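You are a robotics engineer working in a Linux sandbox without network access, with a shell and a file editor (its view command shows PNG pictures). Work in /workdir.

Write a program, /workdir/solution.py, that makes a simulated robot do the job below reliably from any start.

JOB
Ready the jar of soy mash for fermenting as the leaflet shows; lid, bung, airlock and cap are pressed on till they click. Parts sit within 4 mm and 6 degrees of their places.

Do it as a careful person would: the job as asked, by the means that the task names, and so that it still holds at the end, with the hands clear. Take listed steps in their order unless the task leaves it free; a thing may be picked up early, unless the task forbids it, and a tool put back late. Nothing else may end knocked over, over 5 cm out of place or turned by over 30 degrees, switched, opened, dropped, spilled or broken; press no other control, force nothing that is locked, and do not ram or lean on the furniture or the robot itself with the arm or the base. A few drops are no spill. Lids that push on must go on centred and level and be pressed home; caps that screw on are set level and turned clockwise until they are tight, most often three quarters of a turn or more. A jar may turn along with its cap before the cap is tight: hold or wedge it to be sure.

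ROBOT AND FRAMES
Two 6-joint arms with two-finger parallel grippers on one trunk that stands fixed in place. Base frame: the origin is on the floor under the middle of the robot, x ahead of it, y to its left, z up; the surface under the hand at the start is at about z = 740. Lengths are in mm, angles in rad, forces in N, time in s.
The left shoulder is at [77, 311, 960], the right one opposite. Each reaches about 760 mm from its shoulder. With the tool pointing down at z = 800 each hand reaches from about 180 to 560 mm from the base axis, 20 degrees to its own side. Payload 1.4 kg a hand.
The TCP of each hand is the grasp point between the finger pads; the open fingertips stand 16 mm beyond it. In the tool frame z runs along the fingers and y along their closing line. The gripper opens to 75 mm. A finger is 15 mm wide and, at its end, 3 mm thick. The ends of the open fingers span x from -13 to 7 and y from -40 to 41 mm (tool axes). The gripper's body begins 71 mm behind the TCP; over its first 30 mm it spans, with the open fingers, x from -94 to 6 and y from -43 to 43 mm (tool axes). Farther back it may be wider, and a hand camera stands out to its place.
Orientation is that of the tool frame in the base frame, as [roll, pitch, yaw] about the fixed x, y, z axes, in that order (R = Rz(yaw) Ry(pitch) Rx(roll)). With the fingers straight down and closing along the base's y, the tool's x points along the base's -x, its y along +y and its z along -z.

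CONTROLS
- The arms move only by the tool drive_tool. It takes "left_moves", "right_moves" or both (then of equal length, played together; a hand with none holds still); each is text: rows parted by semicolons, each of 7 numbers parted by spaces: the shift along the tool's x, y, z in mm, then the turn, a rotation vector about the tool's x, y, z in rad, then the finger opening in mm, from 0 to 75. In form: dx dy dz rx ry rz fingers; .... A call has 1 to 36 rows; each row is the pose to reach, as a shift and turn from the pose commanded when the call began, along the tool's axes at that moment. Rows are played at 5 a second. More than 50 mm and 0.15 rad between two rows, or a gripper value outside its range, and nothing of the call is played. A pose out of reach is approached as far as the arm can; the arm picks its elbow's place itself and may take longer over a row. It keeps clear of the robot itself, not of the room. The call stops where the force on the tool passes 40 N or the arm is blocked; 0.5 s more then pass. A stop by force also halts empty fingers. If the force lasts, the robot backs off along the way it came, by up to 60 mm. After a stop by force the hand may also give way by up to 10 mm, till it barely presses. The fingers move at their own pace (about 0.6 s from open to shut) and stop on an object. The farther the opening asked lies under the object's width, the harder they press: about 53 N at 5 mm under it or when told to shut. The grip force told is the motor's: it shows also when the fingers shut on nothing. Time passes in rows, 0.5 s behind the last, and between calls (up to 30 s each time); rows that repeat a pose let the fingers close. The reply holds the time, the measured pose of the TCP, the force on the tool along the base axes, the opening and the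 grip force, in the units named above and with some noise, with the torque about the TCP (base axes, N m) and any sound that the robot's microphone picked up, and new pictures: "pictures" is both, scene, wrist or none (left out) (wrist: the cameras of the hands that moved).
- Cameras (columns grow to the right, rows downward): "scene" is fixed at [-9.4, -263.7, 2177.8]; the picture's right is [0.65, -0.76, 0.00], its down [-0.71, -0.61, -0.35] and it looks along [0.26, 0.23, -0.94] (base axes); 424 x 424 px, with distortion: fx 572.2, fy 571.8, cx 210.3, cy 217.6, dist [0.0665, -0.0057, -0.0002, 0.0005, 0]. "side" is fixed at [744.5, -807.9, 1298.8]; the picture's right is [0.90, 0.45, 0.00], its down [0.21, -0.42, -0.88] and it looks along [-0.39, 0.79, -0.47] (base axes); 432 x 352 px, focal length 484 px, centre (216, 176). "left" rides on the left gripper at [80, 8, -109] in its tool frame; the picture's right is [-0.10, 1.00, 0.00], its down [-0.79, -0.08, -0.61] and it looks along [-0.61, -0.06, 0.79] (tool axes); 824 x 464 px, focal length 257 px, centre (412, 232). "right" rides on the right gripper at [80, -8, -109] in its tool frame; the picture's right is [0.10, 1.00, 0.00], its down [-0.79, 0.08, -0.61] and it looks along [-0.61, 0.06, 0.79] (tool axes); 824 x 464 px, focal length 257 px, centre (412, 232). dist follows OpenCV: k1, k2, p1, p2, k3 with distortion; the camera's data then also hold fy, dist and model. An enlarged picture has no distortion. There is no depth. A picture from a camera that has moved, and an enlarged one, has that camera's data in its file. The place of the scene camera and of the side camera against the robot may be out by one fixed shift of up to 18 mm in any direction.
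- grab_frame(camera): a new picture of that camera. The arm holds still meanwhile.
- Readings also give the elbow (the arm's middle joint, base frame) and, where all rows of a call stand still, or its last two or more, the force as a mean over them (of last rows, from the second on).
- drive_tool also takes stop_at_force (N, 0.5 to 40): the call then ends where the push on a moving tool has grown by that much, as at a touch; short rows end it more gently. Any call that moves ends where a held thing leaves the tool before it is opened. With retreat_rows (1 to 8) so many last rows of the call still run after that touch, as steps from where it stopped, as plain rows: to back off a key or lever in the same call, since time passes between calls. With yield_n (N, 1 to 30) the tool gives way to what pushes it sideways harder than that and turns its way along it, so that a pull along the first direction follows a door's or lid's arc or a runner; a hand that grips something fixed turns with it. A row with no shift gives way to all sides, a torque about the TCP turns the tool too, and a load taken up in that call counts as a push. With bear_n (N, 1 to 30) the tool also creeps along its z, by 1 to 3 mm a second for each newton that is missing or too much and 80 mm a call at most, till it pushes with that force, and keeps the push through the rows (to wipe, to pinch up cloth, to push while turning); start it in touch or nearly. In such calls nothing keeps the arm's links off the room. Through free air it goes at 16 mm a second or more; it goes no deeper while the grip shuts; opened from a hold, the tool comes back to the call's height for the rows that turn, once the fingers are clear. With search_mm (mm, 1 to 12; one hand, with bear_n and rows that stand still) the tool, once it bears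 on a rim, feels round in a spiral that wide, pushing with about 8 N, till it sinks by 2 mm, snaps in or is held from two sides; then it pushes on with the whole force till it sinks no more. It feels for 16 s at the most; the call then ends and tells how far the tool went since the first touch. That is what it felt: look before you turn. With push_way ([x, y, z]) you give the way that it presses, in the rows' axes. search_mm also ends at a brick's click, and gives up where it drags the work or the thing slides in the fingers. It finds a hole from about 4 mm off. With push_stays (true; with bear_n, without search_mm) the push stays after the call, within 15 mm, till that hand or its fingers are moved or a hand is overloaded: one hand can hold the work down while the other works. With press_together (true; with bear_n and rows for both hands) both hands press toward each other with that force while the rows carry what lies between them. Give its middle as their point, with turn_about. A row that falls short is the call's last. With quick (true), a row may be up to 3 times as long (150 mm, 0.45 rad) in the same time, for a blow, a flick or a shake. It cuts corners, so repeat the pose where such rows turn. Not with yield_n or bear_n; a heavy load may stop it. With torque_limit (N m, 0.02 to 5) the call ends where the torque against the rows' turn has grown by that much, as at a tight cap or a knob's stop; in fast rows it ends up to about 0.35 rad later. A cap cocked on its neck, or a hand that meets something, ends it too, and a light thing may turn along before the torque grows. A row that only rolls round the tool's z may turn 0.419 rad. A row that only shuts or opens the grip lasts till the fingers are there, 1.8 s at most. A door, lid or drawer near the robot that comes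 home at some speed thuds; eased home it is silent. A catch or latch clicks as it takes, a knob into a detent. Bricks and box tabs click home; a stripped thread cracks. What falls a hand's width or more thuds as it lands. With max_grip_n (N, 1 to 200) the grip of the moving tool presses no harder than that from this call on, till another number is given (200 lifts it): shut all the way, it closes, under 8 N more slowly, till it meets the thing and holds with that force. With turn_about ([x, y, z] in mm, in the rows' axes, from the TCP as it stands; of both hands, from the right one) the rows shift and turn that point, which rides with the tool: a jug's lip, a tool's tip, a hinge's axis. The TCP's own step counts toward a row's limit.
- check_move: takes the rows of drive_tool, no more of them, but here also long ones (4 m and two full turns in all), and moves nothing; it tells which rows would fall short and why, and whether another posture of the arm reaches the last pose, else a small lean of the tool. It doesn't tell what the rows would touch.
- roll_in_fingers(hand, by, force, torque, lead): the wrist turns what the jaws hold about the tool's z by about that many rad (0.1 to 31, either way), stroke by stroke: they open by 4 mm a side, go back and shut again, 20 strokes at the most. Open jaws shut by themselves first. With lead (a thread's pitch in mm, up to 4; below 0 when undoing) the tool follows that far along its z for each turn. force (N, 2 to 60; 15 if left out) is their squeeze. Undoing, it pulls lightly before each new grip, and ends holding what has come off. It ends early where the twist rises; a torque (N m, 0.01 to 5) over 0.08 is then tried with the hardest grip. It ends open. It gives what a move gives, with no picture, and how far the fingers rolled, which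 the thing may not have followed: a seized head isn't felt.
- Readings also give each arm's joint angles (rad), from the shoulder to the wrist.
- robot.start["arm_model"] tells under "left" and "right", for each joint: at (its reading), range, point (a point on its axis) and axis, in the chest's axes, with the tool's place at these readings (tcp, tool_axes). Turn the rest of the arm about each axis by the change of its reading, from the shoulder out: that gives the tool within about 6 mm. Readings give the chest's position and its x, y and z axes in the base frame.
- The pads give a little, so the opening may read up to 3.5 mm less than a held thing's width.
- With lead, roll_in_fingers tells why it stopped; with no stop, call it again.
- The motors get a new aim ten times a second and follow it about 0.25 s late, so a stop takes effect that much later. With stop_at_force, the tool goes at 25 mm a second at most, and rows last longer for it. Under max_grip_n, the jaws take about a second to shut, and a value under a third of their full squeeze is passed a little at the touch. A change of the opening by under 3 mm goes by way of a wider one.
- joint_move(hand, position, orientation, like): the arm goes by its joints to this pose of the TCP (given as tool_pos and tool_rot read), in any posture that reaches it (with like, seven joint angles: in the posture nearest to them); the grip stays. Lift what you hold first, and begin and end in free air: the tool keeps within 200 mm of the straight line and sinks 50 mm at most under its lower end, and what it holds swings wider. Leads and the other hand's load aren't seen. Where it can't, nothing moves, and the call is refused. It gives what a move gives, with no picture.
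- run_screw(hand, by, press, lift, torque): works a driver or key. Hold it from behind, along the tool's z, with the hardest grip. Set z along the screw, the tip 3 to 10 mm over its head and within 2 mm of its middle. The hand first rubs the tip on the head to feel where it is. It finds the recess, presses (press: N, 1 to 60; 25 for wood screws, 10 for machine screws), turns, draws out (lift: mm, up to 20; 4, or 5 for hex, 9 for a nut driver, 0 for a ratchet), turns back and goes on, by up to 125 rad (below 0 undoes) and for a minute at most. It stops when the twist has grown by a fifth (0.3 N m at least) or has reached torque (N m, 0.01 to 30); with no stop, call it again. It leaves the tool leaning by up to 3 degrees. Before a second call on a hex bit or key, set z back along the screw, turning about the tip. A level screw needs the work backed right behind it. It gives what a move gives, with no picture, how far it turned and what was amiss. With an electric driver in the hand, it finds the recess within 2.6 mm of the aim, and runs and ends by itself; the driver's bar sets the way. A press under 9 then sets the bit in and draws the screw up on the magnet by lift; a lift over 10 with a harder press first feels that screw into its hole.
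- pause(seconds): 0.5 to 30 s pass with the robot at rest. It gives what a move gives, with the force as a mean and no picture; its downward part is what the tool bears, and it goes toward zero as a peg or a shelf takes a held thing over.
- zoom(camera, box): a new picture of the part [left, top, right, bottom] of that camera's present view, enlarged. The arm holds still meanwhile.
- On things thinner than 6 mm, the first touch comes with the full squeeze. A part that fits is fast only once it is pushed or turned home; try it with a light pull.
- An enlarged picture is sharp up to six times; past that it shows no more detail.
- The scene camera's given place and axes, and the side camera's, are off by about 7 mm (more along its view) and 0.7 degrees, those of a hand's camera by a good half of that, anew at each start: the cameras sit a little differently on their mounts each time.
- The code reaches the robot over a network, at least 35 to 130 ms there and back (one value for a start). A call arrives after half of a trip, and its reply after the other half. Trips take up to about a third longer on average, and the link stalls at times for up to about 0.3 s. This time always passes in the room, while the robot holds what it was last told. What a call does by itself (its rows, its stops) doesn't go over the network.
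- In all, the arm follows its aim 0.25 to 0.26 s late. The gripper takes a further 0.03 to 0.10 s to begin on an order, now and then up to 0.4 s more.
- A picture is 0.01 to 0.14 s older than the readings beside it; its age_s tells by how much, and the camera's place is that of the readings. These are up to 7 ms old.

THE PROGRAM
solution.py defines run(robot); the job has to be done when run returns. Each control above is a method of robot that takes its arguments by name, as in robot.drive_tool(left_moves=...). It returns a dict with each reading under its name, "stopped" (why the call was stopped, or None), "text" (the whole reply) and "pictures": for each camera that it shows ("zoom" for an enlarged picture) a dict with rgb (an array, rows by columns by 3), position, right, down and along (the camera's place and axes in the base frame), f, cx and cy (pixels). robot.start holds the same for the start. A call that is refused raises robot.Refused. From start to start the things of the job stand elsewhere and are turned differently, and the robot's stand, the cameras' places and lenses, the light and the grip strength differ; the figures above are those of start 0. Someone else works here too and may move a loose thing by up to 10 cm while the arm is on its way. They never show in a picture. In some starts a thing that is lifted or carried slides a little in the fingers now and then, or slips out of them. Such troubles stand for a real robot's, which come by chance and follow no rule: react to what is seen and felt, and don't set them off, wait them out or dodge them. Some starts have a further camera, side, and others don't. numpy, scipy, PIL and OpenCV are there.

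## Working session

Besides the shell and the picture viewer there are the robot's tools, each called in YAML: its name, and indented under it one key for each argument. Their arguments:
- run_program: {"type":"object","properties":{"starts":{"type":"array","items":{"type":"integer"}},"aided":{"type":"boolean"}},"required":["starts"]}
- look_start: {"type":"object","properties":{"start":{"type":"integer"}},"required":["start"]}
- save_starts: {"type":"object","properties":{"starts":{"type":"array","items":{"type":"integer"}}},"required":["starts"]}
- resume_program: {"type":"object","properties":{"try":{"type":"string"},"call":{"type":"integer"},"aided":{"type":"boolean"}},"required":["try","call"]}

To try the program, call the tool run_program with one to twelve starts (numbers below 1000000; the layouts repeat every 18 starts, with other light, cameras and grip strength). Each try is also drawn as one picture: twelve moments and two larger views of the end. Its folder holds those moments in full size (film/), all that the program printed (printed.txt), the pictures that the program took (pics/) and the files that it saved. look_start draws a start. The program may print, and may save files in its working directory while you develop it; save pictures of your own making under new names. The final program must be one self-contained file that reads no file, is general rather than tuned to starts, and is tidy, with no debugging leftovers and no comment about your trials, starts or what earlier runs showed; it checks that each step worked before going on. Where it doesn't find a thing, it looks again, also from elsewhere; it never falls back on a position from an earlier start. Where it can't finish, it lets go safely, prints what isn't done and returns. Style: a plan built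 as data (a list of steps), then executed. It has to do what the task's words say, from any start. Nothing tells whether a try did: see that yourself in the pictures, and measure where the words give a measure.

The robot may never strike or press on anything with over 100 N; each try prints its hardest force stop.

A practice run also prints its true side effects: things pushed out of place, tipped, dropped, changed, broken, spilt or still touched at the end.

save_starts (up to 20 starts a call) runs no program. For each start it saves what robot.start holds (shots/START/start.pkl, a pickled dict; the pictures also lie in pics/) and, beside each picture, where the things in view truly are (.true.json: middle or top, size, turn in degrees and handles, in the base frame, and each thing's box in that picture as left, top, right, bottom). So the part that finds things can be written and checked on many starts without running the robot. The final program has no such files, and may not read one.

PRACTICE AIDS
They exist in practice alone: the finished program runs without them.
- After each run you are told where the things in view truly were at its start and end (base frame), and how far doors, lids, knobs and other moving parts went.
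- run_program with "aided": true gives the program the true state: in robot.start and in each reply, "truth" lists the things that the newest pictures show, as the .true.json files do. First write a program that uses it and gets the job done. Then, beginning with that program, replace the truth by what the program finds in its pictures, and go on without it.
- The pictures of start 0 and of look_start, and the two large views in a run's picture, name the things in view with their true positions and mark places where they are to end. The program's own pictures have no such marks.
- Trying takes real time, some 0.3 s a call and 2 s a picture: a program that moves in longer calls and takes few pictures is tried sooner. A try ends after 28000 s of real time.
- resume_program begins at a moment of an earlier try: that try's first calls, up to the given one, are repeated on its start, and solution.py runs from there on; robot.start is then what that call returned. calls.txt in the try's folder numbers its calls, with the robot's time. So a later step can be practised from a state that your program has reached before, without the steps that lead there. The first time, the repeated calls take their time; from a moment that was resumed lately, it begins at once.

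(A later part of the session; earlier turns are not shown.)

```bash
cd /workdir; ls; wc -c src/*; cat hooks.py; cat t11.py; cat build.py; cat dev_solution.py
```

```text
__pycache__
ba.py
build.py
dev.py
dev_solution.py
dimfit.py
dims.py
ev.sh
fits004.pkl
hooks.py
kin.py
ld.py
load.py
main.py
mont.py
old
pics
plot.py
probe.py
runs
sh.py
shapes.py
shots
solution.py
src
start0
t1.py
t10.py
t11.py
t12.py
t13.py
t14.py
t15.py
t16.py
t17.py
t18.py
t19.py
t2.py
t20.py
t21.py
t22.py
t23.py
t3.py
t4.py
t5.py
t6.py
t7.py
t8.py
t9.py
tr.sh
truths.py
vis.py
xp.py
 7837 src/10_geometry.py
19838 src/20_vision.py
 5083 src/25_shapes.py
 3027 src/30_cameras.py
 4352 src/35_world.py
 9956 src/40_survey.py
10863 src/50_arm.py
16941 src/60_bench.py
 8121 src/70_planning.py
10576 src/80_work.py
 1624 src/90_run.py
98218 total
"""dev harness: tracing, overlays, checkpoints"""
import os,sys,pickle,time,traceback,re,functools
os.environ['OMP_NUM_THREADS']='1'
import numpy as np,cv2
import main
from main import *
from ld import draw,TH,rough
np.set_printoptions(precision=1,suppress=True,linewidth=200)
cv2.setNumThreads(1)
class S: calls=0;truth={};t=0;pic=0;f=None;bench=None;views=[];t0=time.time()
def say(*a):
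    if S.f is None: S.f=open('trace.txt','w')
    print('[%d %.0f]'%(S.calls,S.t),*a,file=S.f,flush=True)
class Tap:
    def __init__(s,robot,start=None): s._r=robot;s.start=start or robot.start;s.Refused=robot.Refused;s.note(robot.start)
    def note(s,r):
        S.t=r.get('time_s',S.t)
        if r.get('truth'): S.truth=r['truth']
    def __getattr__(s,n):
        f=getattr(s._r,n)
        def g(**k):
            try: r=f(**k)
            except s.Refused as e: say('REFUSED',n,e);raise
            S.calls+=1;s.note(r);S.last=r
            ex=[l for l in r['text'].split('\n') if l.strip() and not re.match(r'\s*(time_s|left_|right_|chest|\(|picture|zoom)',l)]
            if r['stopped'] or (ex and n!='zoom' and any(w in r['text'] for w in('sound','click','thud','heard','short'))): say('CALL',n,r['stopped'],[e for e in ex if 'joints allow' not in e])
            return r
        return g
NAME={v:k for k,v in TH.items()};NAME[WEIGHTS[1]]='stoneware weight'
def truth_err(thing,pose):
    T=[t for t in S.truth if t['name']==NAME.get(thing)]
    if not T: return ''
    c=lambda t:(rough(t).at(thing.shape.height/2) if thing is JAR else np.array(t['centre']))
    t=min(T,key=lambda t:length(c(t)-pose.at(thing.shape.height/2)))
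    return 'vsTruth %s tilt %.1f/%.1f'%(pose.at(thing.shape.height/2)-c(t),pose.tilt/DEGREE,t['tilt'])
def wrap(owner,name,after=None,before=None):
    f=getattr(owner,name)
    @functools.wraps(f)
    def g(*a,**k):
        if before: before(*a,**k)
        r=f(*a,**k)
        if after: after(r,*a,**k)
        return r
    setattr(owner,name,g)
FITS=[]
wrap(main,'find_shape',lambda m,view,shape,guess,radius,*a,**k:FITS.append((view,shape,guess,m,radius,a,list(view.screens))))
def after_look(found,bench,arm,wanted=(),*a,**k):
    if not FITS: say('look',arm.side,'nothing');return
    v=FITS[0][0];img=v.rgb.copy();S.pic+=1;nm={t.shape:t for t in bench.marks};out=[]
    for view,shape,guess,m,radius,tilt,scr in FITS:
        view.screens=scr;t=nm.get(shape) if shape not in(WEIGHTS[0].shape,WEIGHTS[1].shape) else [w for w in WEIGHTS if w.shape is shape][0]
        if t is None: continue
        if t in found: draw(view,[(shape,bench.marks[t].pose)],img,sp=7)
        elif t in wanted: draw(view,[(shape,guess)],img,col=(0,0,255),sp=7)
        out.append('%s%s q%.2f'%('' if t in found else '!',t.name[-7:],m.quality)+(' d%s'%(bench.marks[t].pose.position-guess.position) if t in wanted else ''))
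    cv2.imwrite('L%03d.jpg'%S.pic,cv2.cvtColor(img[::-1,::-1],cv2.COLOR_RGB2BGR),[1,88])
    pickle.dump([dict(pic=dict(rgb=cv2.imencode('.png',v.rgb)[1],f=v.focal,c=v.centre),pose=v.pose)]+[dict(name=nm[sh].name if sh in nm else '',guess=g,match=m,radius=r,tilt=tl,screens=[(nm[b].name if b in nm else b if isinstance(b,Fingers) else 'PALM' if b is PALM else 'CAM',p) for b,p in scr]) for _,sh,g,m,r,tl,scr in FITS],open('L%03d.pkl'%S.pic,'wb'))
    say('look L%03d'%S.pic,arm.side[0],'; '.join(out));FITS.clear()
    for t in wanted:
        if t in found and S.last.get('truth') and arm.side==S.worker: say('      ',t.name[-7:],truth_err(t,bench.marks[t].pose))
S.worker=''
wrap(Bench,'look',after_look,lambda *a,**k:FITS.clear())
def desc(t): z=t.axis;return '%s az%.0f p%.0f'%(t.position.round(),np.arctan2(z[1],z[0])/DEGREE,np.arccos(np.clip(-z[2],-1,1))/DEGREE)
def after_plan(T,bench,step,*a,**k): S.worker=T.arm.side;say('plan',step.part.name,T.arm.side,'final' if T.final else 'STAGE','c%.1f h%.0f ph%.0f'%(T.cost,T.hold.site.height,T.hold.pitch/DEGREE),desc(T.pick),'->',desc(T.place))
wrap(main,'plan_transfer',after_plan)
wrap(Arm,'set_fingers',lambda r,arm,o,**k:say('fingers %.0f -> %.1f'%(o,arm.width),'tool',arm.tool.position,'F',arm.force))
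def before_press(arm,force): S.z=arm.tool.position
wrap(Arm,'press',lambda r,arm,f:say('press',f,'moved',arm.tool.position-S.z,'F',arm.force,'clicked',arm.clicked),before_press)
def before_settle(*a,**k): S.c0=S.calls
KF=[]
def before_kick(arm,step): S.kj=arm.joints.copy();S.kk=arm.kicks.copy()
def after_kick(r,arm,step):
    if not KF: KF.append(open('kicks.txt','w'))
    print(S.calls,arm.side[0],arm.load.name[-6:].strip() if arm.load else '-',*(step*1e3).round(1),'|',*((arm.joints-S.kj)*1e3).round(1),'|',*(S.kk[(step>0).astype(int),np.arange(6)]*1e3).round(1),file=KF[0],flush=True)
wrap(Arm,'kick',after_kick,before_kick)
wrap(Arm,'comes_loose',lambda r,arm:say('comes_loose',r,arm.tool.position-S.z),lambda arm:before_press(arm,0))
wrap(Arm,'settle',lambda r,arm,goal,point=np.zeros(3),*a,**k:say('settle n=%d'%(S.calls-S.c0),(arm.tool*Pose(point)).step_to(goal*Pose(point))*[1,1,1,57,57,57]),before_settle)
def rel(bench,step,h): return misfit(over_base(bench,step,h),bench.pose(step.part))*[1,1,1,57,57,57]
wrap(main,'watch',lambda r,bench,arm,step,*a,**k:say('   held-vs-entry',rel(bench,step,step.entry)[:5]))
wrap(main,'lower',lambda r,bench,arm,step:say('lower',r,'vs seat',rel(bench,step,step.seat)[:5],'F',arm.force))
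wrap(main,'check',lambda r,bench,step,*a:say('CHECK',step.part.name,a,r,rel(bench,step,step.seat)[:5]))
wrap(Arm,'dip',lambda r,arm,d:say('dip %.1f'%d,'moved',arm.tool.position-S.z,'F',arm.force),lambda arm,d:before_press(arm,0))
def after_survey(r,bench):
    v=bench.overview.view;img=v.rgb.copy();v.screens=[];draw(v,[(t.shape,m.pose) for t,m in bench.marks.items()],img);S.pic+=1
    cv2.imwrite('S%03d.jpg'%S.pic,cv2.cvtColor(img,cv2.COLOR_RGB2BGR),[1,85]);pickle.dump(dict(rgb=cv2.imencode('.png',v.rgb)[1],f=v.focal,c=v.centre,pose=v.pose,truth=S.truth,done=len(bench.done)),open('S%03d.pkl'%S.pic,'wb'))
    say('survey S%03d'%S.pic,'missing',[t.name for t in bench.SEARCH_ORDER+[SLEEVE] if t not in bench.marks])
wrap(Bench,'survey',after_survey)
def after_cal(r,bench):
    S.truth=bench.robot.start.get('truth',[])
    for t,m in bench.marks.items():
        if t in NAME: say('   ',t.name[-8:],truth_err(t,m.pose))
wrap(Bench,'calibrate',after_cal)
_init=Setback.__init__
def sb(self,*a): say('SETBACK',*a);Exception.__init__(self,*a)
Setback.__init__=sb
SHARED={id(o):n for n,o in [*vars(main).items(),*[('WEIGHTS[%d]'%i,w) for i,w in enumerate(WEIGHTS)],*[('PLAN[%d]'%i,w) for i,w in enumerate(PLAN)]] if isinstance(o,(Thing,Shape,Step))}
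SHARED.update({id(eval(n).shape):n+'.shape' for n in list(SHARED.values()) if isinstance(eval(n),Thing)})
class P(pickle.Pickler):
    def persistent_id(s,o):
        if isinstance(o,Tap): return 'ROBOT'
        if isinstance(o,np.ndarray) and o.ndim>=2 and o.size>100000: return 'np.zeros((2,2,3))'
        return SHARED.get(id(o))
def checkpoint(bench,step):
    n=len(bench.done);say('=== STEP',n,step.part.name,'real %.0f cpu %.0f'%(time.time()-S.t0,time.process_time()))
    if not os.path.exists('ck%d.pkl'%n):
        with open('ck%d.pkl'%n,'wb') as f: pickle.dump((S.calls,S.pic,bench.robot.start),f);P(f).dump(bench)
    if n>=S.stop: raise KeyboardInterrupt
wrap(main,'fit',before=checkpoint)
def restore(path,robot):
    with open(path,'rb') as f:
        S.calls,S.pic,start=pickle.load(f);ROBOT=Tap(robot,start)
        class U(pickle.Unpickler):
            def persistent_load(s,n): return ROBOT if n=='ROBOT' else eval(n)
        return U(f).load()
def go(robot,resume=None,stop=99):
    S.stop=stop
    try:
        if resume: carry_out(restore(resume,robot))
        else: main.run(Tap(robot))
    except KeyboardInterrupt: pass
    except Exception: say(traceback.format_exc());print(traceback.format_exc()[-300:])
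    say('END real %.0f cpu %.0f'%(time.time()-S.t0,time.process_time()))
from ld import *
import main
class Fake:
    Refused=KeyError
    def __init__(s,st): s.start=st
def fake_send(self,aims,**o):
    self.joints=aims[-1].copy();self.rows=getattr(self,'rows',0)+len(aims)
Arm.send=fake_send;Arm.anchor=lambda s:None
def desc(arm,t):
    z=t.axis;return 'az%4.0f p%3.0f q%s'%(np.arctan2(z[1],z[0])/DEGREE,np.arccos(-z[2])/DEGREE,arm.chain.solve(t).round(1))
for run in sys.argv[1:]:
  d=log(run);main.take_overview=lambda r,rig:View(d['over'],rig)
  B=Bench(Fake(d['start']));t0=time.time();B.survey();print(run,'survey %.0fs'%(time.time()-t0),[t.name for t in B.SEARCH_ORDER+[SLEEVE] if t not in B.marks])
  for step in PLAN:
    for k in range(3):
      t0=time.time();T=None
      try:
        T=plan_transfer(B,step);t1=time.time()
        T.arm.opening=75;B.move(T.arm,raised(T.pick));T.arm.load=step.part;T.arm.load_seat=T.pick.inverse()*B.marks[step.part].pose;T.arm.width=T.hold.site.width
        B.move(T.arm,T.place.moved(UP*(step.entry+25-step.seat-step.slide)));t2=time.time()
        W=watch_post(B,step,T) if T.final else B.other(T.arm).parking;B.move(B.other(T.arm),W);T.arm.load=None
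      except Setback as e:
        print(step.part.name,e)
        for a in B.arms: a.load=None
        B.marks[step.part]=Landmark(over_base(B,step,step.seat));break
      print('%-8s'%step.part.name[-8:],T.arm.side[0],'F' if T.final else 's','c%.1f h%.0f/%.0f ph%4.0f'%(T.cost,T.hold.site.height,T.hold.site.aside,T.hold.pitch/DEGREE),desc(T.arm,T.pick)[:12],'|',desc(T.arm,T.place)[:12],'W',W.position.round(),desc(B.other(T.arm),W)[:12],'%.1f %.1f %.1f'%(t1-t0,t2-t1,time.time()-t2))
      if T.final: B.marks[step.part]=Landmark(over_base(B,step,step.seat));break
      B.marks[step.part]=Landmark(T.place*T.arm.load_seat)
import glob
open('/workdir/main.py','w').write('\n\n\n'.join(open(f).read().strip('\n') for f in sorted(glob.glob('/workdir/src/*.py')))+'\n')
import sys,os
os.environ['OMP_NUM_THREADS']='1'
sys.path.insert(0,'/workdir')
import hooks
def run(robot): hooks.go(robot)
```

```bash
cd /workdir; cat src/10_geometry.py src/20_vision.py
```

```text
"""Readies the jar of soy mash for fermenting, part by part, as its leaflet shows.

Every part is a body of revolution, so its pose is measured by fitting its outline to a picture.
The same sightings calibrate arms and cameras. Lengths are in mm, angles in rad, forces in N.
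"""
import contextlib
import itertools
from dataclasses import dataclass

import cv2
import numpy as np
from scipy.ndimage import gaussian_filter1d
from scipy.spatial import cKDTree
from scipy.spatial.transform import Rotation

UP = np.array([0.0, 0.0, 1.0])
DEGREE = np.pi / 180
TABLE = 740.0


class Setback(Exception):
    """An attempt at a step did not work out."""


# ---------------------------------------------------------------------------------- geometry

def length(vector):
    return np.linalg.norm(vector, axis=-1)


def unit(vector):
    return vector / np.maximum(length(vector), 1e-12)[..., None]


def skew(v):
    return np.array([[0, -v[2], v[1]], [v[2], 0, -v[0]], [-v[1], v[0], 0]])


def turn(vector):
    """The rotation matrix of a rotation vector."""
    return cv2.Rodrigues(np.array(vector, float))[0]


def turn_vector(matrix):
    return Rotation.from_matrix(matrix).as_rotvec()


def angle_about(axis, start, end):
    return np.arctan2(axis @ skew(start) @ end, start @ end - (start @ axis) * (end @ axis))


def swing(start, end):
    """The rotation vector of the shortest turn from one direction to another."""
    normal = skew(start) @ end
    if length(normal) < 1e-9:
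        return np.zeros(3) if start @ end > 0 else np.pi * unit(np.cross(start, [0.6, 0.8, 0.0]))
    return unit(normal) * np.arctan2(length(normal), start @ end)


def heading(angle):
    return np.stack([np.cos(angle), np.sin(angle), 0.0 * angle], -1)


def all_round(count):
    return np.linspace(0, 2 * np.pi, count, endpoint=False)


class Pose:
    """A rigid frame. A part's frame has its origin at its foot and its z along its axis."""

    def __init__(self, position, rotation=np.eye(3)):
        self.position = np.array(position, float)
        self.rotation = rotation

    @staticmethod
    def along(position, axis):
        return Pose(position, turn(swing(UP, axis)))

    @property
    def axis(self):
        return self.rotation[:, 2]

    @property
    def tilt(self):
        return length(swing(UP, self.axis))

    def __mul__(self, other):
        return Pose(self.outward(other.position), self.rotation @ other.rotation)

    def inverse(self):
        return Pose(-self.position @ self.rotation, self.rotation.T)

    def outward(self, points):
        return np.asarray(points) @ self.rotation.T + self.position

    def inward(self, points):
        return (points - self.position) @ self.rotation

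    def at(self, height):
        return self.position + height * self.axis

    def moved(self, shift, spin=(0, 0, 0)):
        return Pose(self.position + shift, turn(spin) @ self.rotation)

    def step_to(self, other):
        """The shift and the rotation vector that lead to another pose."""
        return np.r_[other.position - self.position, turn_vector(other.rotation @ self.rotation.T)]

    def carried(self, start, end):
        """This pose, moved along with a part that goes from one pose to another without spinning."""
        rotation = turn(swing(start.axis, end.axis))
        return Pose(end.position + rotation @ (self.position - start.position), rotation @ self.rotation)

    def toward(self, other, share):
        step = share * self.step_to(other)
        return self.moved(step[:3], step[3:])


def tool_rotation(azimuth, pitch):
    """The tool pointing down, then raised by pitch toward the azimuth; its jaws close level."""
    return turn(azimuth * UP) @ turn([0, -pitch, 0]) @ np.diag([-1.0, 1.0, -1.0])


class Chain:
    """The kinematics of one arm, as the robot describes them."""

    JOINTS = [0, 1, 3, 4, 5, 6]
    WEIGHTS = np.array([1, 1, 1, 200, 200, 200.0])

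    def __init__(self, start, side):
        model = start["arm_model"][side]
        chest = np.array(start["chest position"])
        self.rest = np.array(model["at"])[self.JOINTS]
        self.limits = np.array(model["range"])[self.JOINTS].T
        self.points = np.array(model["point"])[self.JOINTS] + chest
        self.axes = unit(np.array(model["axis"])[self.JOINTS])
        self.tool = Pose(model["tcp"] + chest, Rotation.from_matrix(np.transpose(model["tool_axes"])).as_matrix())

    def lay_out(self, joints):
        """The tool's pose, and each joint's axis with a point on it."""
        rotation, shift = np.eye(3), np.zeros(3)
        axes, points = np.empty((6, 3)), np.empty((6, 3))
        for i, angle in enumerate(joints - self.rest):
            axes[i], points[i] = rotation @ self.axes[i], rotation @ self.points[i] + shift
            rotation = rotation @ turn(self.axes[i] * angle)
            shift = points[i] - rotation @ self.points[i]
        return Pose(shift, rotation) * self.tool, axes, points

    def forward(self, joints, point=np.zeros(3)):
        """The tool's pose, and the Jacobian of a point that rides with it."""
        tool, axes, points = self.lay_out(joints)
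        return tool, np.vstack([np.cross(axes, tool.outward(point) - points).T, axes.T])

    def links(self, joints):
        """Points along the arm, from the shoulder to the hand."""
        points = self.lay_out(joints)[2][[1, 2, 3, 5]]
        return np.linspace(points[:-1], points[1:], 9).reshape(-1, 3)

    def inverse(self, goal, joints):
        """The joint angles nearest to a tool pose, and by how much they miss it."""
        for _ in range(40):
            tool, jacobian = self.forward(joints)
            miss = tool.step_to(goal) * self.WEIGHTS
            jacobian = jacobian * self.WEIGHTS[:, None]
            step = np.linalg.solve(jacobian.T @ jacobian + 30 * np.eye(6), jacobian.T @ miss)
            moved = np.clip(joints + step * min(1, 0.4 / max(abs(step).max(), 1e-9)), *self.limits)
            if abs(moved - joints).max() < 2e-5:
                break
            joints = moved
        return joints, length(miss)

    def solve(self, goal):
        """The joint angles for a tool pose with the elbow up, in closed form; None if it is out of reach."""
        (waist, hinge, _, _, yaw, roll), points = self.axes, self.points
        wrist = points[5] + roll * ((points[4] - points[5]) @ roll)
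        target = goal.outward(self.tool.inward(wrist)) - points[0]
        swivel = angle_about(waist, wrist - points[0], target)
        back = turn(-swivel * waist)
        rotation = back @ goal.rotation @ self.tool.rotation.T
        pointing = rotation @ roll
        across = unit(skew(hinge) @ pointing) * np.sign(yaw @ skew(hinge) @ roll)
        pitch = angle_about(hinge, yaw, across)
        pitched = turn(pitch * hinge)
        upper, fore = points[2] - points[1], points[3] - points[2]
        span = back @ target + points[0] - pitched @ (wrist - points[3]) - points[1]
        cosine = (span @ span - upper @ upper - fore @ fore) / (2 * length(upper) * length(fore))
        if abs(cosine) > 1:
            return None
        elbow = np.arccos(cosine) - angle_about(hinge, upper, fore)
        shoulder = angle_about(hinge, upper + turn(elbow * hinge) @ fore, span)
        joints = self.rest + [swivel, shoulder, elbow, pitch - shoulder - elbow,
                              angle_about(across, pitched @ roll, pointing), angle_about(pointing, across, rotation @ yaw)]
        return (joints + np.pi) % (2 * np.pi) - np.pi

    def within(self, joints, margin):
        return np.clip(joints, self.limits[0] + margin, self.limits[1] - margin)

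    def spare(self, joints):
        """How far each joint is from its limits; the elbow must stay somewhat bent."""
        return np.minimum(joints - self.limits[0] - [0, 0, 0.45, 0, 0, 0], self.limits[1] - joints)
# ---------------------------------------------------------------------------------- shapes and pictures

class Shape:
    """A body of revolution, given by closed outlines of (radius, height), each counter-clockwise."""

    CELL, AROUND = 0.25, 30

    def __init__(self, *outlines):
        self.outlines = [np.array(outline, float) for outline in outlines]
        self.corners = np.vstack(self.outlines)
        self.radius, self.height = self.corners.max(0)
        self.middle = (self.corners[:, 1].min() + self.height) / 2
        self.size = np.hypot(self.radius, self.height - self.middle)
        empty = np.ones((np.array([self.height + 2 * self.AROUND, self.radius + self.AROUND]) / self.CELL).astype(int), np.uint8)
        for outline in self.outlines:
            cv2.fillPoly(empty, [np.round((outline + [0, self.AROUND]) / self.CELL * 16).astype(np.int32)], 0, shift=4)
        outside, inside = (cv2.distanceTransform(mask, cv2.DIST_L2, 5) for mask in (empty, 1 - empty))
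        self.distances = (outside - inside + 1 - empty) * self.CELL
        rows, columns = np.nonzero(1 - empty)
        chosen = np.searchsorted(np.cumsum(columns), np.linspace(0.01, 0.99, 70) * columns.sum())
        self.filling = (columns[chosen, None] * self.CELL * heading(np.arange(70) * 2.4)
                        + (rows[chosen, None] * self.CELL - self.AROUND) * UP)
        self.skin = np.vstack([radius * heading(all_round(16)) + height * UP for radius, height in self.corners])

    def distance(self, points):
        """How far points in the body's frame lie outside it."""
        radius, height = np.hypot(points[..., 0], points[..., 1]), points[..., 2]
        column = np.minimum(radius / self.CELL + 0.5, self.distances.shape[1] - 1)
        row = np.clip((height + self.AROUND) / self.CELL + 0.5, 0, self.distances.shape[0] - 1)
        at_least = np.maximum(radius - self.radius, abs(height - self.height / 2) - self.height / 2)
        return np.maximum(self.distances[row.astype(int), column.astype(int)], at_least)

    def lowest(self, pose):
        """The body's lowest point."""
        downhill = unit(pose.axis[2] * pose.axis - UP)
        points = pose.position + self.corners @ np.array([downhill, pose.axis])
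        return points[points[:, 2].argmin()]

    def hides(self, eye, points):
        """Which points this body hides from an eye; all in the body's frame."""
        way, to_middle = unit(eye - points), self.middle * UP - points
        nearest = (to_middle * way).sum(1)
        near = (length(to_middle - way * nearest[:, None]) < self.size) & (nearest > -self.size)
        first = np.maximum(nearest[near] - self.size, 0.8)
        along = first[:, None] + (nearest[near] + self.size - first)[:, None] * np.linspace(0, 1, 70) ** 1.6
        near[near] = (self.distance(points[near, None] + way[near, None] * along[..., None]) < -0.1).any(1)
        return near

    def edges(self, eye, spacing):
        """Points on the edges that an eye sees, their directions, and whether they are contours or mere creases."""
        eye_radius, eye_angle = np.hypot(eye[0], eye[1]), np.arctan2(eye[1], eye[0])
        found = []
        for outline in self.outlines:
            sides = np.roll(outline, -1, 0) - outline
            normals = unit(sides[:, ::-1] * [1, -1])
            for i, (radius, height) in enumerate(outline):
                if radius == 0:
                    continue
                angle = all_round(max(16, int(2 * np.pi * radius / spacing)))
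                to_eye = np.c_[eye_radius * np.cos(angle - eye_angle) - radius, np.full_like(angle, eye[2] - height)]
                before, after = to_eye @ normals[i - 1] > 0, to_eye @ normals[i] > 0
                cos, sin, zero = np.cos(angle), np.sin(angle), 0 * angle
                circle = np.c_[radius * cos, radius * sin, height + zero, -sin, cos, zero, before ^ after]
                found.append(circle[before | after])
                if normals[i, 0] < 0.2 or length(sides[i]) < 1.9:
                    continue
                grazing = (radius - normals[i, 1] / normals[i, 0] * (eye[2] - height)) / max(eye_radius, 1e-6)
                if abs(grazing) < 0.98:
                    count = max(1, int(length(sides[i]) / spacing))
                    line = outline[i] + (np.arange(count)[:, None] + 0.5) / count * sides[i]
                    for angle in eye_angle + np.arccos(grazing) * np.array([1, -1]):
                        plane = np.array([heading(angle), UP])
                        found.append(np.c_[line @ plane, np.tile(unit(sides[i]) @ plane, (count, 1)), np.ones(count)])
        found = np.vstack(found)
        found = found[~self.hides(eye, found[:, :3])]
        return found[:, :3], found[:, 3:6], found[:, 6] > 0


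class Box:
    """A block about its frame's origin."""

    def __init__(self, *sides):
        self.half = np.array(sides) / 2
        self.size = length(self.half)

    def distance(self, points):
        beyond = abs(points) - self.half
        return length(np.maximum(beyond, 0)) + np.minimum(beyond.max(-1), 0)


class Cloud:
    """A body known by points on it that lie some 20 mm apart."""

    def __init__(self, points):
        self.tree = cKDTree(points)

    def distance(self, points):
        return self.tree.query(points, distance_upper_bound=100)[0].clip(max=100) - 10


class Fingers:
    """The two fingers at some opening, as wedges in the tool's frame."""

    FACES = np.array([[1, 0, 0], [0, 0, 1], [0, 0, -1], [-1, 0, 1.1], [0, -1, 0], [0, 1, 0.3]])

    def __init__(self, opening):
        self.opening = opening

    def section(self, side, back):
        """The four corners of one finger's cross-section, so far back from its tip."""
        return np.array([[x, side * (self.opening / 2 + y), 16 - back]
                         for x in (6, -2 - 0.95 * back) for y in (0, 3 + 0.27 * back)])

    def hides(self, eye, points):
        """Which points lie behind a finger, or close enough to it to be confused with its edge."""
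        bounds = np.array([7.5, 17.5, 80, 21.5, 1 - self.opening / 2, 9.3 + self.opening / 2])
        hidden = np.zeros(len(points), bool)
        for mirror in ([1, 1, 1], [1, -1, 1]):
            faces = self.FACES * mirror
            rate = (points - eye) @ faces.T
            share = (bounds - faces @ eye) / np.where(rate == 0, 1e-9, rate)
            hidden |= np.where(rate < 0, share, 0).max(1) < np.where(rate >= 0, share, 1).min(1).clip(max=1)
        return hidden


class View:
    """A picture with its camera's best known pose, and the (body, pose) pairs that may hide things in it."""

    def __init__(self, picture, rig, posture=None):
        self.rgb = np.asarray(picture["rgb"])
        self.size = np.array(self.rgb.shape[1::-1])
        self.focal = picture["f"]
        self.centre = np.array([picture["cx"], picture["cy"]]) - 0.5
        self.rig, self.posture = rig, posture
        self.values, self.spread = np.zeros(6), rig.UNSTEADINESS
        self.pose = rig.camera(posture)[0]
        self.screens = []

    def project(self, points):
        local = self.pose.inward(points)
        depth = np.maximum(local[..., 2], 1e-3)
        return local[..., :2] / depth[..., None] * self.focal + self.centre, depth

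    def ray(self, pixels):
        """The directions of pixels, scaled to a depth of one."""
        flat = (np.asarray(pixels) - self.centre) / self.focal
        return np.concatenate([flat, np.ones_like(flat[..., :1])], -1) @ self.pose.rotation.T

    def at_height(self, pixels, height):
        ray = self.ray(pixels)
        return self.pose.position + ray * ((height - self.pose.position[2]) / ray[..., 2])[..., None]

    def grain(self, point):
        """The size of a pixel at a point."""
        return max(self.project(point)[1], 30) / self.focal

    def sample(self, pixels):
        grid = pixels.reshape(len(pixels), -1, 2).astype(np.float32)
        colours = cv2.remap(self.rgb, grid, None, cv2.INTER_LINEAR, borderMode=cv2.BORDER_REPLICATE)
        return colours.reshape(pixels.shape[:-1] + (3,)).astype(np.float32)

    def shows(self, points):
        pixels, depth = self.project(points)
        shown = (pixels > 3).all(1) & (pixels < self.size - 4).all(1) & (depth > 20)
        for body, pose in self.screens:
            shown[shown] = ~body.hides(pose.inward(self.pose.position), pose.inward(points[shown]))
        return shown

    def edges(self, shape, pose, spacing):
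        """A body's edges in this picture: their points, pixels, normals and weights."""
        step = max(spacing * self.grain(pose.at(shape.middle)), shape.radius / 25)
        points, tangents, contour = shape.edges(pose.inward(self.pose.position), step)
        points = pose.outward(points)
        shown = self.shows(points)
        points, tangents = points[shown], tangents[shown] @ pose.rotation.T
        pixels, depth = self.project(points)
        along = self.project(points + 0.1 * tangents)[0] - pixels
        weights = np.minimum(length(along) * depth / (0.1 * self.focal), 1) * np.where(contour[shown], 1, 0.3)
        return points, pixels, unit(along)[:, ::-1] * [-1, 1], weights

    def nearest_edges(self, pixels, normals, reach):
        """How far along each normal the picture's most likely edge lies, and how clear that is (0 to 1)."""
        pace = max(0.5, reach / 12)
        across = np.arange(-int(reach / pace) - 4, int(reach / pace) + 5) * pace
        along = np.linspace(-1, 1, 5)[:, None] * max(2, reach / 4) * (normals[:, None, ::-1] * [1, -1])
        profiles = self.sample((pixels[:, None] + across[:, None] * normals[:, None])[:, :, None] + along[:, None])
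        blur = max(0.9 / pace, 1.0)
        contrast = length(gaussian_filter1d(profiles.mean(2), blur, axis=1, order=1)) * blur * 2.5
        left, peak, right = contrast[:, :-2], contrast[:, 1:-1], contrast[:, 2:]
        offsets = across[1:-1] + pace * np.clip(0.5 * (left - right) / np.minimum(left - 2 * peak + right, -1e-6), -0.5, 0.5)
        clarity = ((peak >= left) & (peak > right) & (abs(offsets) <= reach)) * peak ** 2 / (peak ** 2 + 20 ** 2)
        best = np.arange(len(pixels)), np.argmax(clarity * np.sqrt(peak) * np.exp(-1.4 * (offsets / reach) ** 2), 1)
        return offsets[best], clarity[best]


@dataclass
class Match:
    """A body's pose as one picture shows it, its covariance (shift, turn), and the share of its edges that agree."""

    pose: Pose
    covariance: np.ndarray
    quality: float


NO_MATCH = Match(Pose(np.zeros(3)), np.eye(6), 0.0)


def best_of(matches):
    return max(matches, key=lambda match: match.quality)


def misfit(pose, other):
    """The shift and the swing of the axis that lead from one pose of a part to another."""
    return np.r_[other.position - pose.position, swing(pose.axis, other.axis)]


def fit_edges(view, shape, start, depth, tilt):
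    """Refines a body's pose until its edges lie on those of the picture; it starts right to about a depth and a tilt."""
    pose, grain = start, view.grain(start.at(shape.middle))
    prior = np.diag(np.repeat([20.0, tilt], 3) ** -2)
    prior[:3, :3] += np.outer(*[unit(start.at(shape.middle) - view.pose.position) / depth] * 2)
    widest = np.clip(0.05 * shape.size / grain + 1 / grain, 4, 20)
    for reach in (*np.geomspace(widest, 2.5, 5), 2.5):
        points, pixels, normals, weights = view.edges(shape, pose, 3)
        if weights.sum() < 8:
            return NO_MATCH
        offsets, clarity = view.nearest_edges(pixels, normals, reach)
        middle = pose.at(shape.middle)
        slant = (normals * (pixels - view.centre)).sum(1) / view.focal
        gradient = (np.c_[normals, -slant] * (view.focal / view.project(points)[1])[:, None]) @ view.pose.rotation.T
        jacobian = np.c_[gradient, np.cross(points - middle, gradient)]
        pull, step = np.r_[start.at(shape.middle) - middle, swing(pose.axis, start.axis)], np.zeros(6)
        for scale in np.array([2, 1.4, 1, 1]) * reach / 3:
            trust = weights * clarity / (1 + ((offsets - jacobian @ step) / scale) ** 2) ** 2
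            trust *= min(1, 15 / max(trust.sum(), 1e-6)) / (reach / 6) ** 2
            normal = jacobian.T @ (jacobian * trust[:, None])
            step = np.linalg.solve(normal + prior, jacobian.T @ (trust * offsets) + prior @ pull)
        axis = turn(step[3:]) @ pose.axis
        pose = Pose.along(middle + step[:3] - shape.middle * axis, axis)
    agree = (abs(offsets - jacobian @ step) < 1.1) * np.minimum(clarity / 0.15, 1)
    quality = weights @ agree / (weights.sum() + 3)
    mistaken_edges = np.repeat([0.1, 0.5 * DEGREE], 3) + np.repeat([8, 6 * DEGREE], 3) * max(0.68 - quality, 0)
    mistaken_size = np.r_[middle - view.pose.position, 0, 0, 0] * (0.008 + (0.4 * grain + 0.05) / shape.radius)
    covariance = (np.linalg.inv(normal + np.diag(np.repeat([50.0, 1.0], 3) ** -2))
                  + np.diag(mistaken_edges ** 2) + np.outer(mistaken_size, mistaken_size))
    to_foot = np.block([[np.eye(3), skew(shape.middle * axis)], [np.zeros((3, 3)), np.eye(3)]])
    return Match(pose, to_foot @ covariance @ to_foot.T, quality)


def highest_peaks(picture, width, count):
    """The rows and columns of a picture's highest local maxima."""
    peaks = np.argwhere(picture == cv2.dilate(picture, np.ones((width, width), np.uint8)))
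    return peaks[np.argsort(-picture[tuple(peaks.T)])[:count]]


def slide_outlines(view, shape, poses, radius, likeness=None, peaks=1):
    """Slides each pose's outline over the picture, up to a radius; gives (score, pose) for its best places.

    A likeness map, if given, tells for each pixel how well its colour suits the body.
    """
    middle = poses[0].at(shape.middle)
    grain = view.grain(middle)
    shrink = min(1.0, 45 * grain / max(shape.size, 22))
    room = int(radius / grain * shrink) + 1
    half = int(2.2 * shape.size / grain * shrink) + room + 2
    corner = view.project(middle)[0] * shrink - half
    smooth = cv2.GaussianBlur(view.rgb, (0, 0), 0.45 / shrink) if shrink < 0.8 else view.rgb

    def cut(picture):
        return cv2.warpAffine(picture, np.c_[np.eye(2) * shrink, -corner], (2 * half + 1,) * 2, borderMode=cv2.BORDER_REPLICATE)

    def windows(pixels):
        cells = np.clip(np.round(pixels * shrink - corner).astype(int) - room, 0, 2 * (half - room))
        return [np.s_[y:y + 2 * room + 1, x:x + 2 * room + 1] for x, y in cells]

    patch = cv2.GaussianBlur(cut(smooth).astype(np.float32), (0, 0), 0.9)
    suits = None if likeness is None else cut(likeness)
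    dx, dy = cv2.Sobel(patch, -1, 1, 0) / 8, cv2.Sobel(patch, -1, 0, 1) / 8
    xx, yy, xy = (dx * dx).sum(2), (dy * dy).sum(2), (dx * dy).sum(2)
    cosines, sines = (cv2.GaussianBlur(part / (xx + yy + 4 ** 2), (0, 0), 0.8) for part in (xx - yy, 2 * xy))
    results = []
    for pose in poses:
        _, pixels, normals, weights = view.edges(shape, pose, 2.5 / shrink)
        score = np.zeros((2 * room + 1,) * 2, np.float32)
        for window, (nx, ny), weight in zip(windows(pixels), normals.tolist(), weights.tolist()):
            score += weight * (nx * nx - ny * ny) * cosines[window] + weight * 2 * nx * ny * sines[window]
        if suits is not None:
            score *= np.mean([suits[window] for window in windows(view.project(pose.outward(shape.filling))[0])], 0)
        pixel, depth = view.project(pose.at(shape.middle))
        for row, column in highest_peaks(score, 5, peaks):
            place = view.pose.position + view.ray(pixel + np.array([column - room, row - room]) / shrink) * depth
            results.append((score[row, column] / (weights.sum() + 8), pose.moved(place - pose.at(shape.middle))))
    return results


def most_promising(results, count):
    return [pose for _, pose in sorted(results, key=lambda result: -result[0])[:count]]


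def turned(shape, pose, axis):
    """A body's pose, turned about its middle to another axis."""
    return Pose.along(pose.at(shape.middle) - shape.middle * axis, axis)


def resting(shape, place, axis, floor):
    """The pose of a body with its middle over a place and its lowest point at a height."""
    pose = Pose.along(place - shape.middle * axis, axis)
    return pose.moved(UP * (floor - shape.lowest(pose)[2]))


def set_down(view, shape, pose, floor):
    """A body's pose, slid along the line of sight until it rests on a floor."""
    middle = pose.at(shape.middle)
    place = view.at_height(view.project(middle)[0], floor + middle[2] - shape.lowest(pose)[2])
    return pose.moved(place - middle)


def rest_axes(tilts, sides):
    """The directions that a body's axis has at some tilts, given in degrees, toward some sides."""
    return [heading(side) * np.sin(tilt * DEGREE) + UP * np.cos(tilt * DEGREE)
            for tilt in tilts for side in (sides if tilt % 180 else sides[:1])]


def find_shape(view, shape, guess, radius, depth, tilt):
    """The matches for a body within a radius of a guess whose depth and tilt have these standard deviations."""
    outward = guess.at(shape.middle) - view.pose.position
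    depths = int(min(2.5 * depth / length(outward), 0.16) / 0.04)
    poses = [guess]
    for ring in range(1, min(int(tilt / (3.5 * DEGREE)), 3) + 1):
        poses += [turned(shape, guess, guess.rotation @ axis) for axis in rest_axes([8 * ring], all_round(6 * ring))]
    poses = [pose.moved(outward * 0.04 * k) for pose in poses for k in sorted(range(-depths, depths + 1), key=abs)]
    starts = [pose for pose in most_promising(slide_outlines(view, shape, poses, radius), 3)
              if length(misfit(guess, pose) * np.repeat([1, shape.size], 3)) > 0.8]
    return [fit_edges(view, shape, pose, max(depth, 2), max(tilt, 0.5 * DEGREE)) for pose in [guess] + starts]


def find_resting(view, shape, guess, tilts, floor):
    """The matches for a body that rests on a floor at one of some tilts, much where it is guessed to be."""
    sides = np.arctan2(guess.axis[1], guess.axis[0]) + np.arange(-8, 9, 2) * DEGREE
    poses = [set_down(view, shape, turned(shape, guess, axis), floor) for axis in rest_axes(tilts, sides)]
    starts = most_promising(slide_outlines(view, shape, poses, 10, peaks=3), 12)
    return [fit_edges(view, shape, pose, 3, 0.05) for pose in starts]


def find_fingertips(view, tool, opening):
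    """By how much the camera must shift to see the fingertips where the picture has them, or None."""
    shade = np.log(view.rgb.mean(2, dtype=np.float32) + 20)
    normal, moment = np.zeros((3, 3)), np.zeros(3)
    for side in (1, -1):
        corners = tool.outward(np.vstack([Fingers(opening).section(side, back) for back in (0, 9, 20)]))
        pixels, tip = view.project(corners)[0], corners[:2].mean(0)
        rim = int(1.2 / view.grain(tip)) + 1
        low, high = (pixels[:8].min(0) - rim).astype(int), (pixels[:8].max(0) + rim).astype(int)
        inside = np.zeros((high - low)[::-1], np.uint8)
        cv2.fillConvexPoly(inside, np.round(cv2.convexHull((pixels - low).astype(np.float32)) * 16).astype(np.int32), 1, shift=4)
        disc = cv2.getStructuringElement(cv2.MORPH_ELLIPSE, (2 * rim + 1,) * 2)
        within, around = inside - cv2.erode(inside, disc), cv2.dilate(inside, disc) - inside
        contrast = cv2.matchTemplate(shade, (around / around.sum() - within / within.sum()).astype(np.float32), cv2.TM_CCORR)
        rows, columns = np.indices(contrast.shape)
        contrast[np.hypot(columns - low[0], rows - low[1]) * view.grain(tip) > 12] = 0
        _, best, _, place = cv2.minMaxLoc(contrast)
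        if best < 0.3:
            return None
        ray = unit(view.ray(view.project(tip)[0] + place - low))
        across = np.eye(3) - np.outer(ray, ray)
        normal, moment = normal + across, moment + across @ (tip - view.pose.position)
    shift = np.linalg.solve(normal, moment)
    return shift if length(shift) < 20 else None
```

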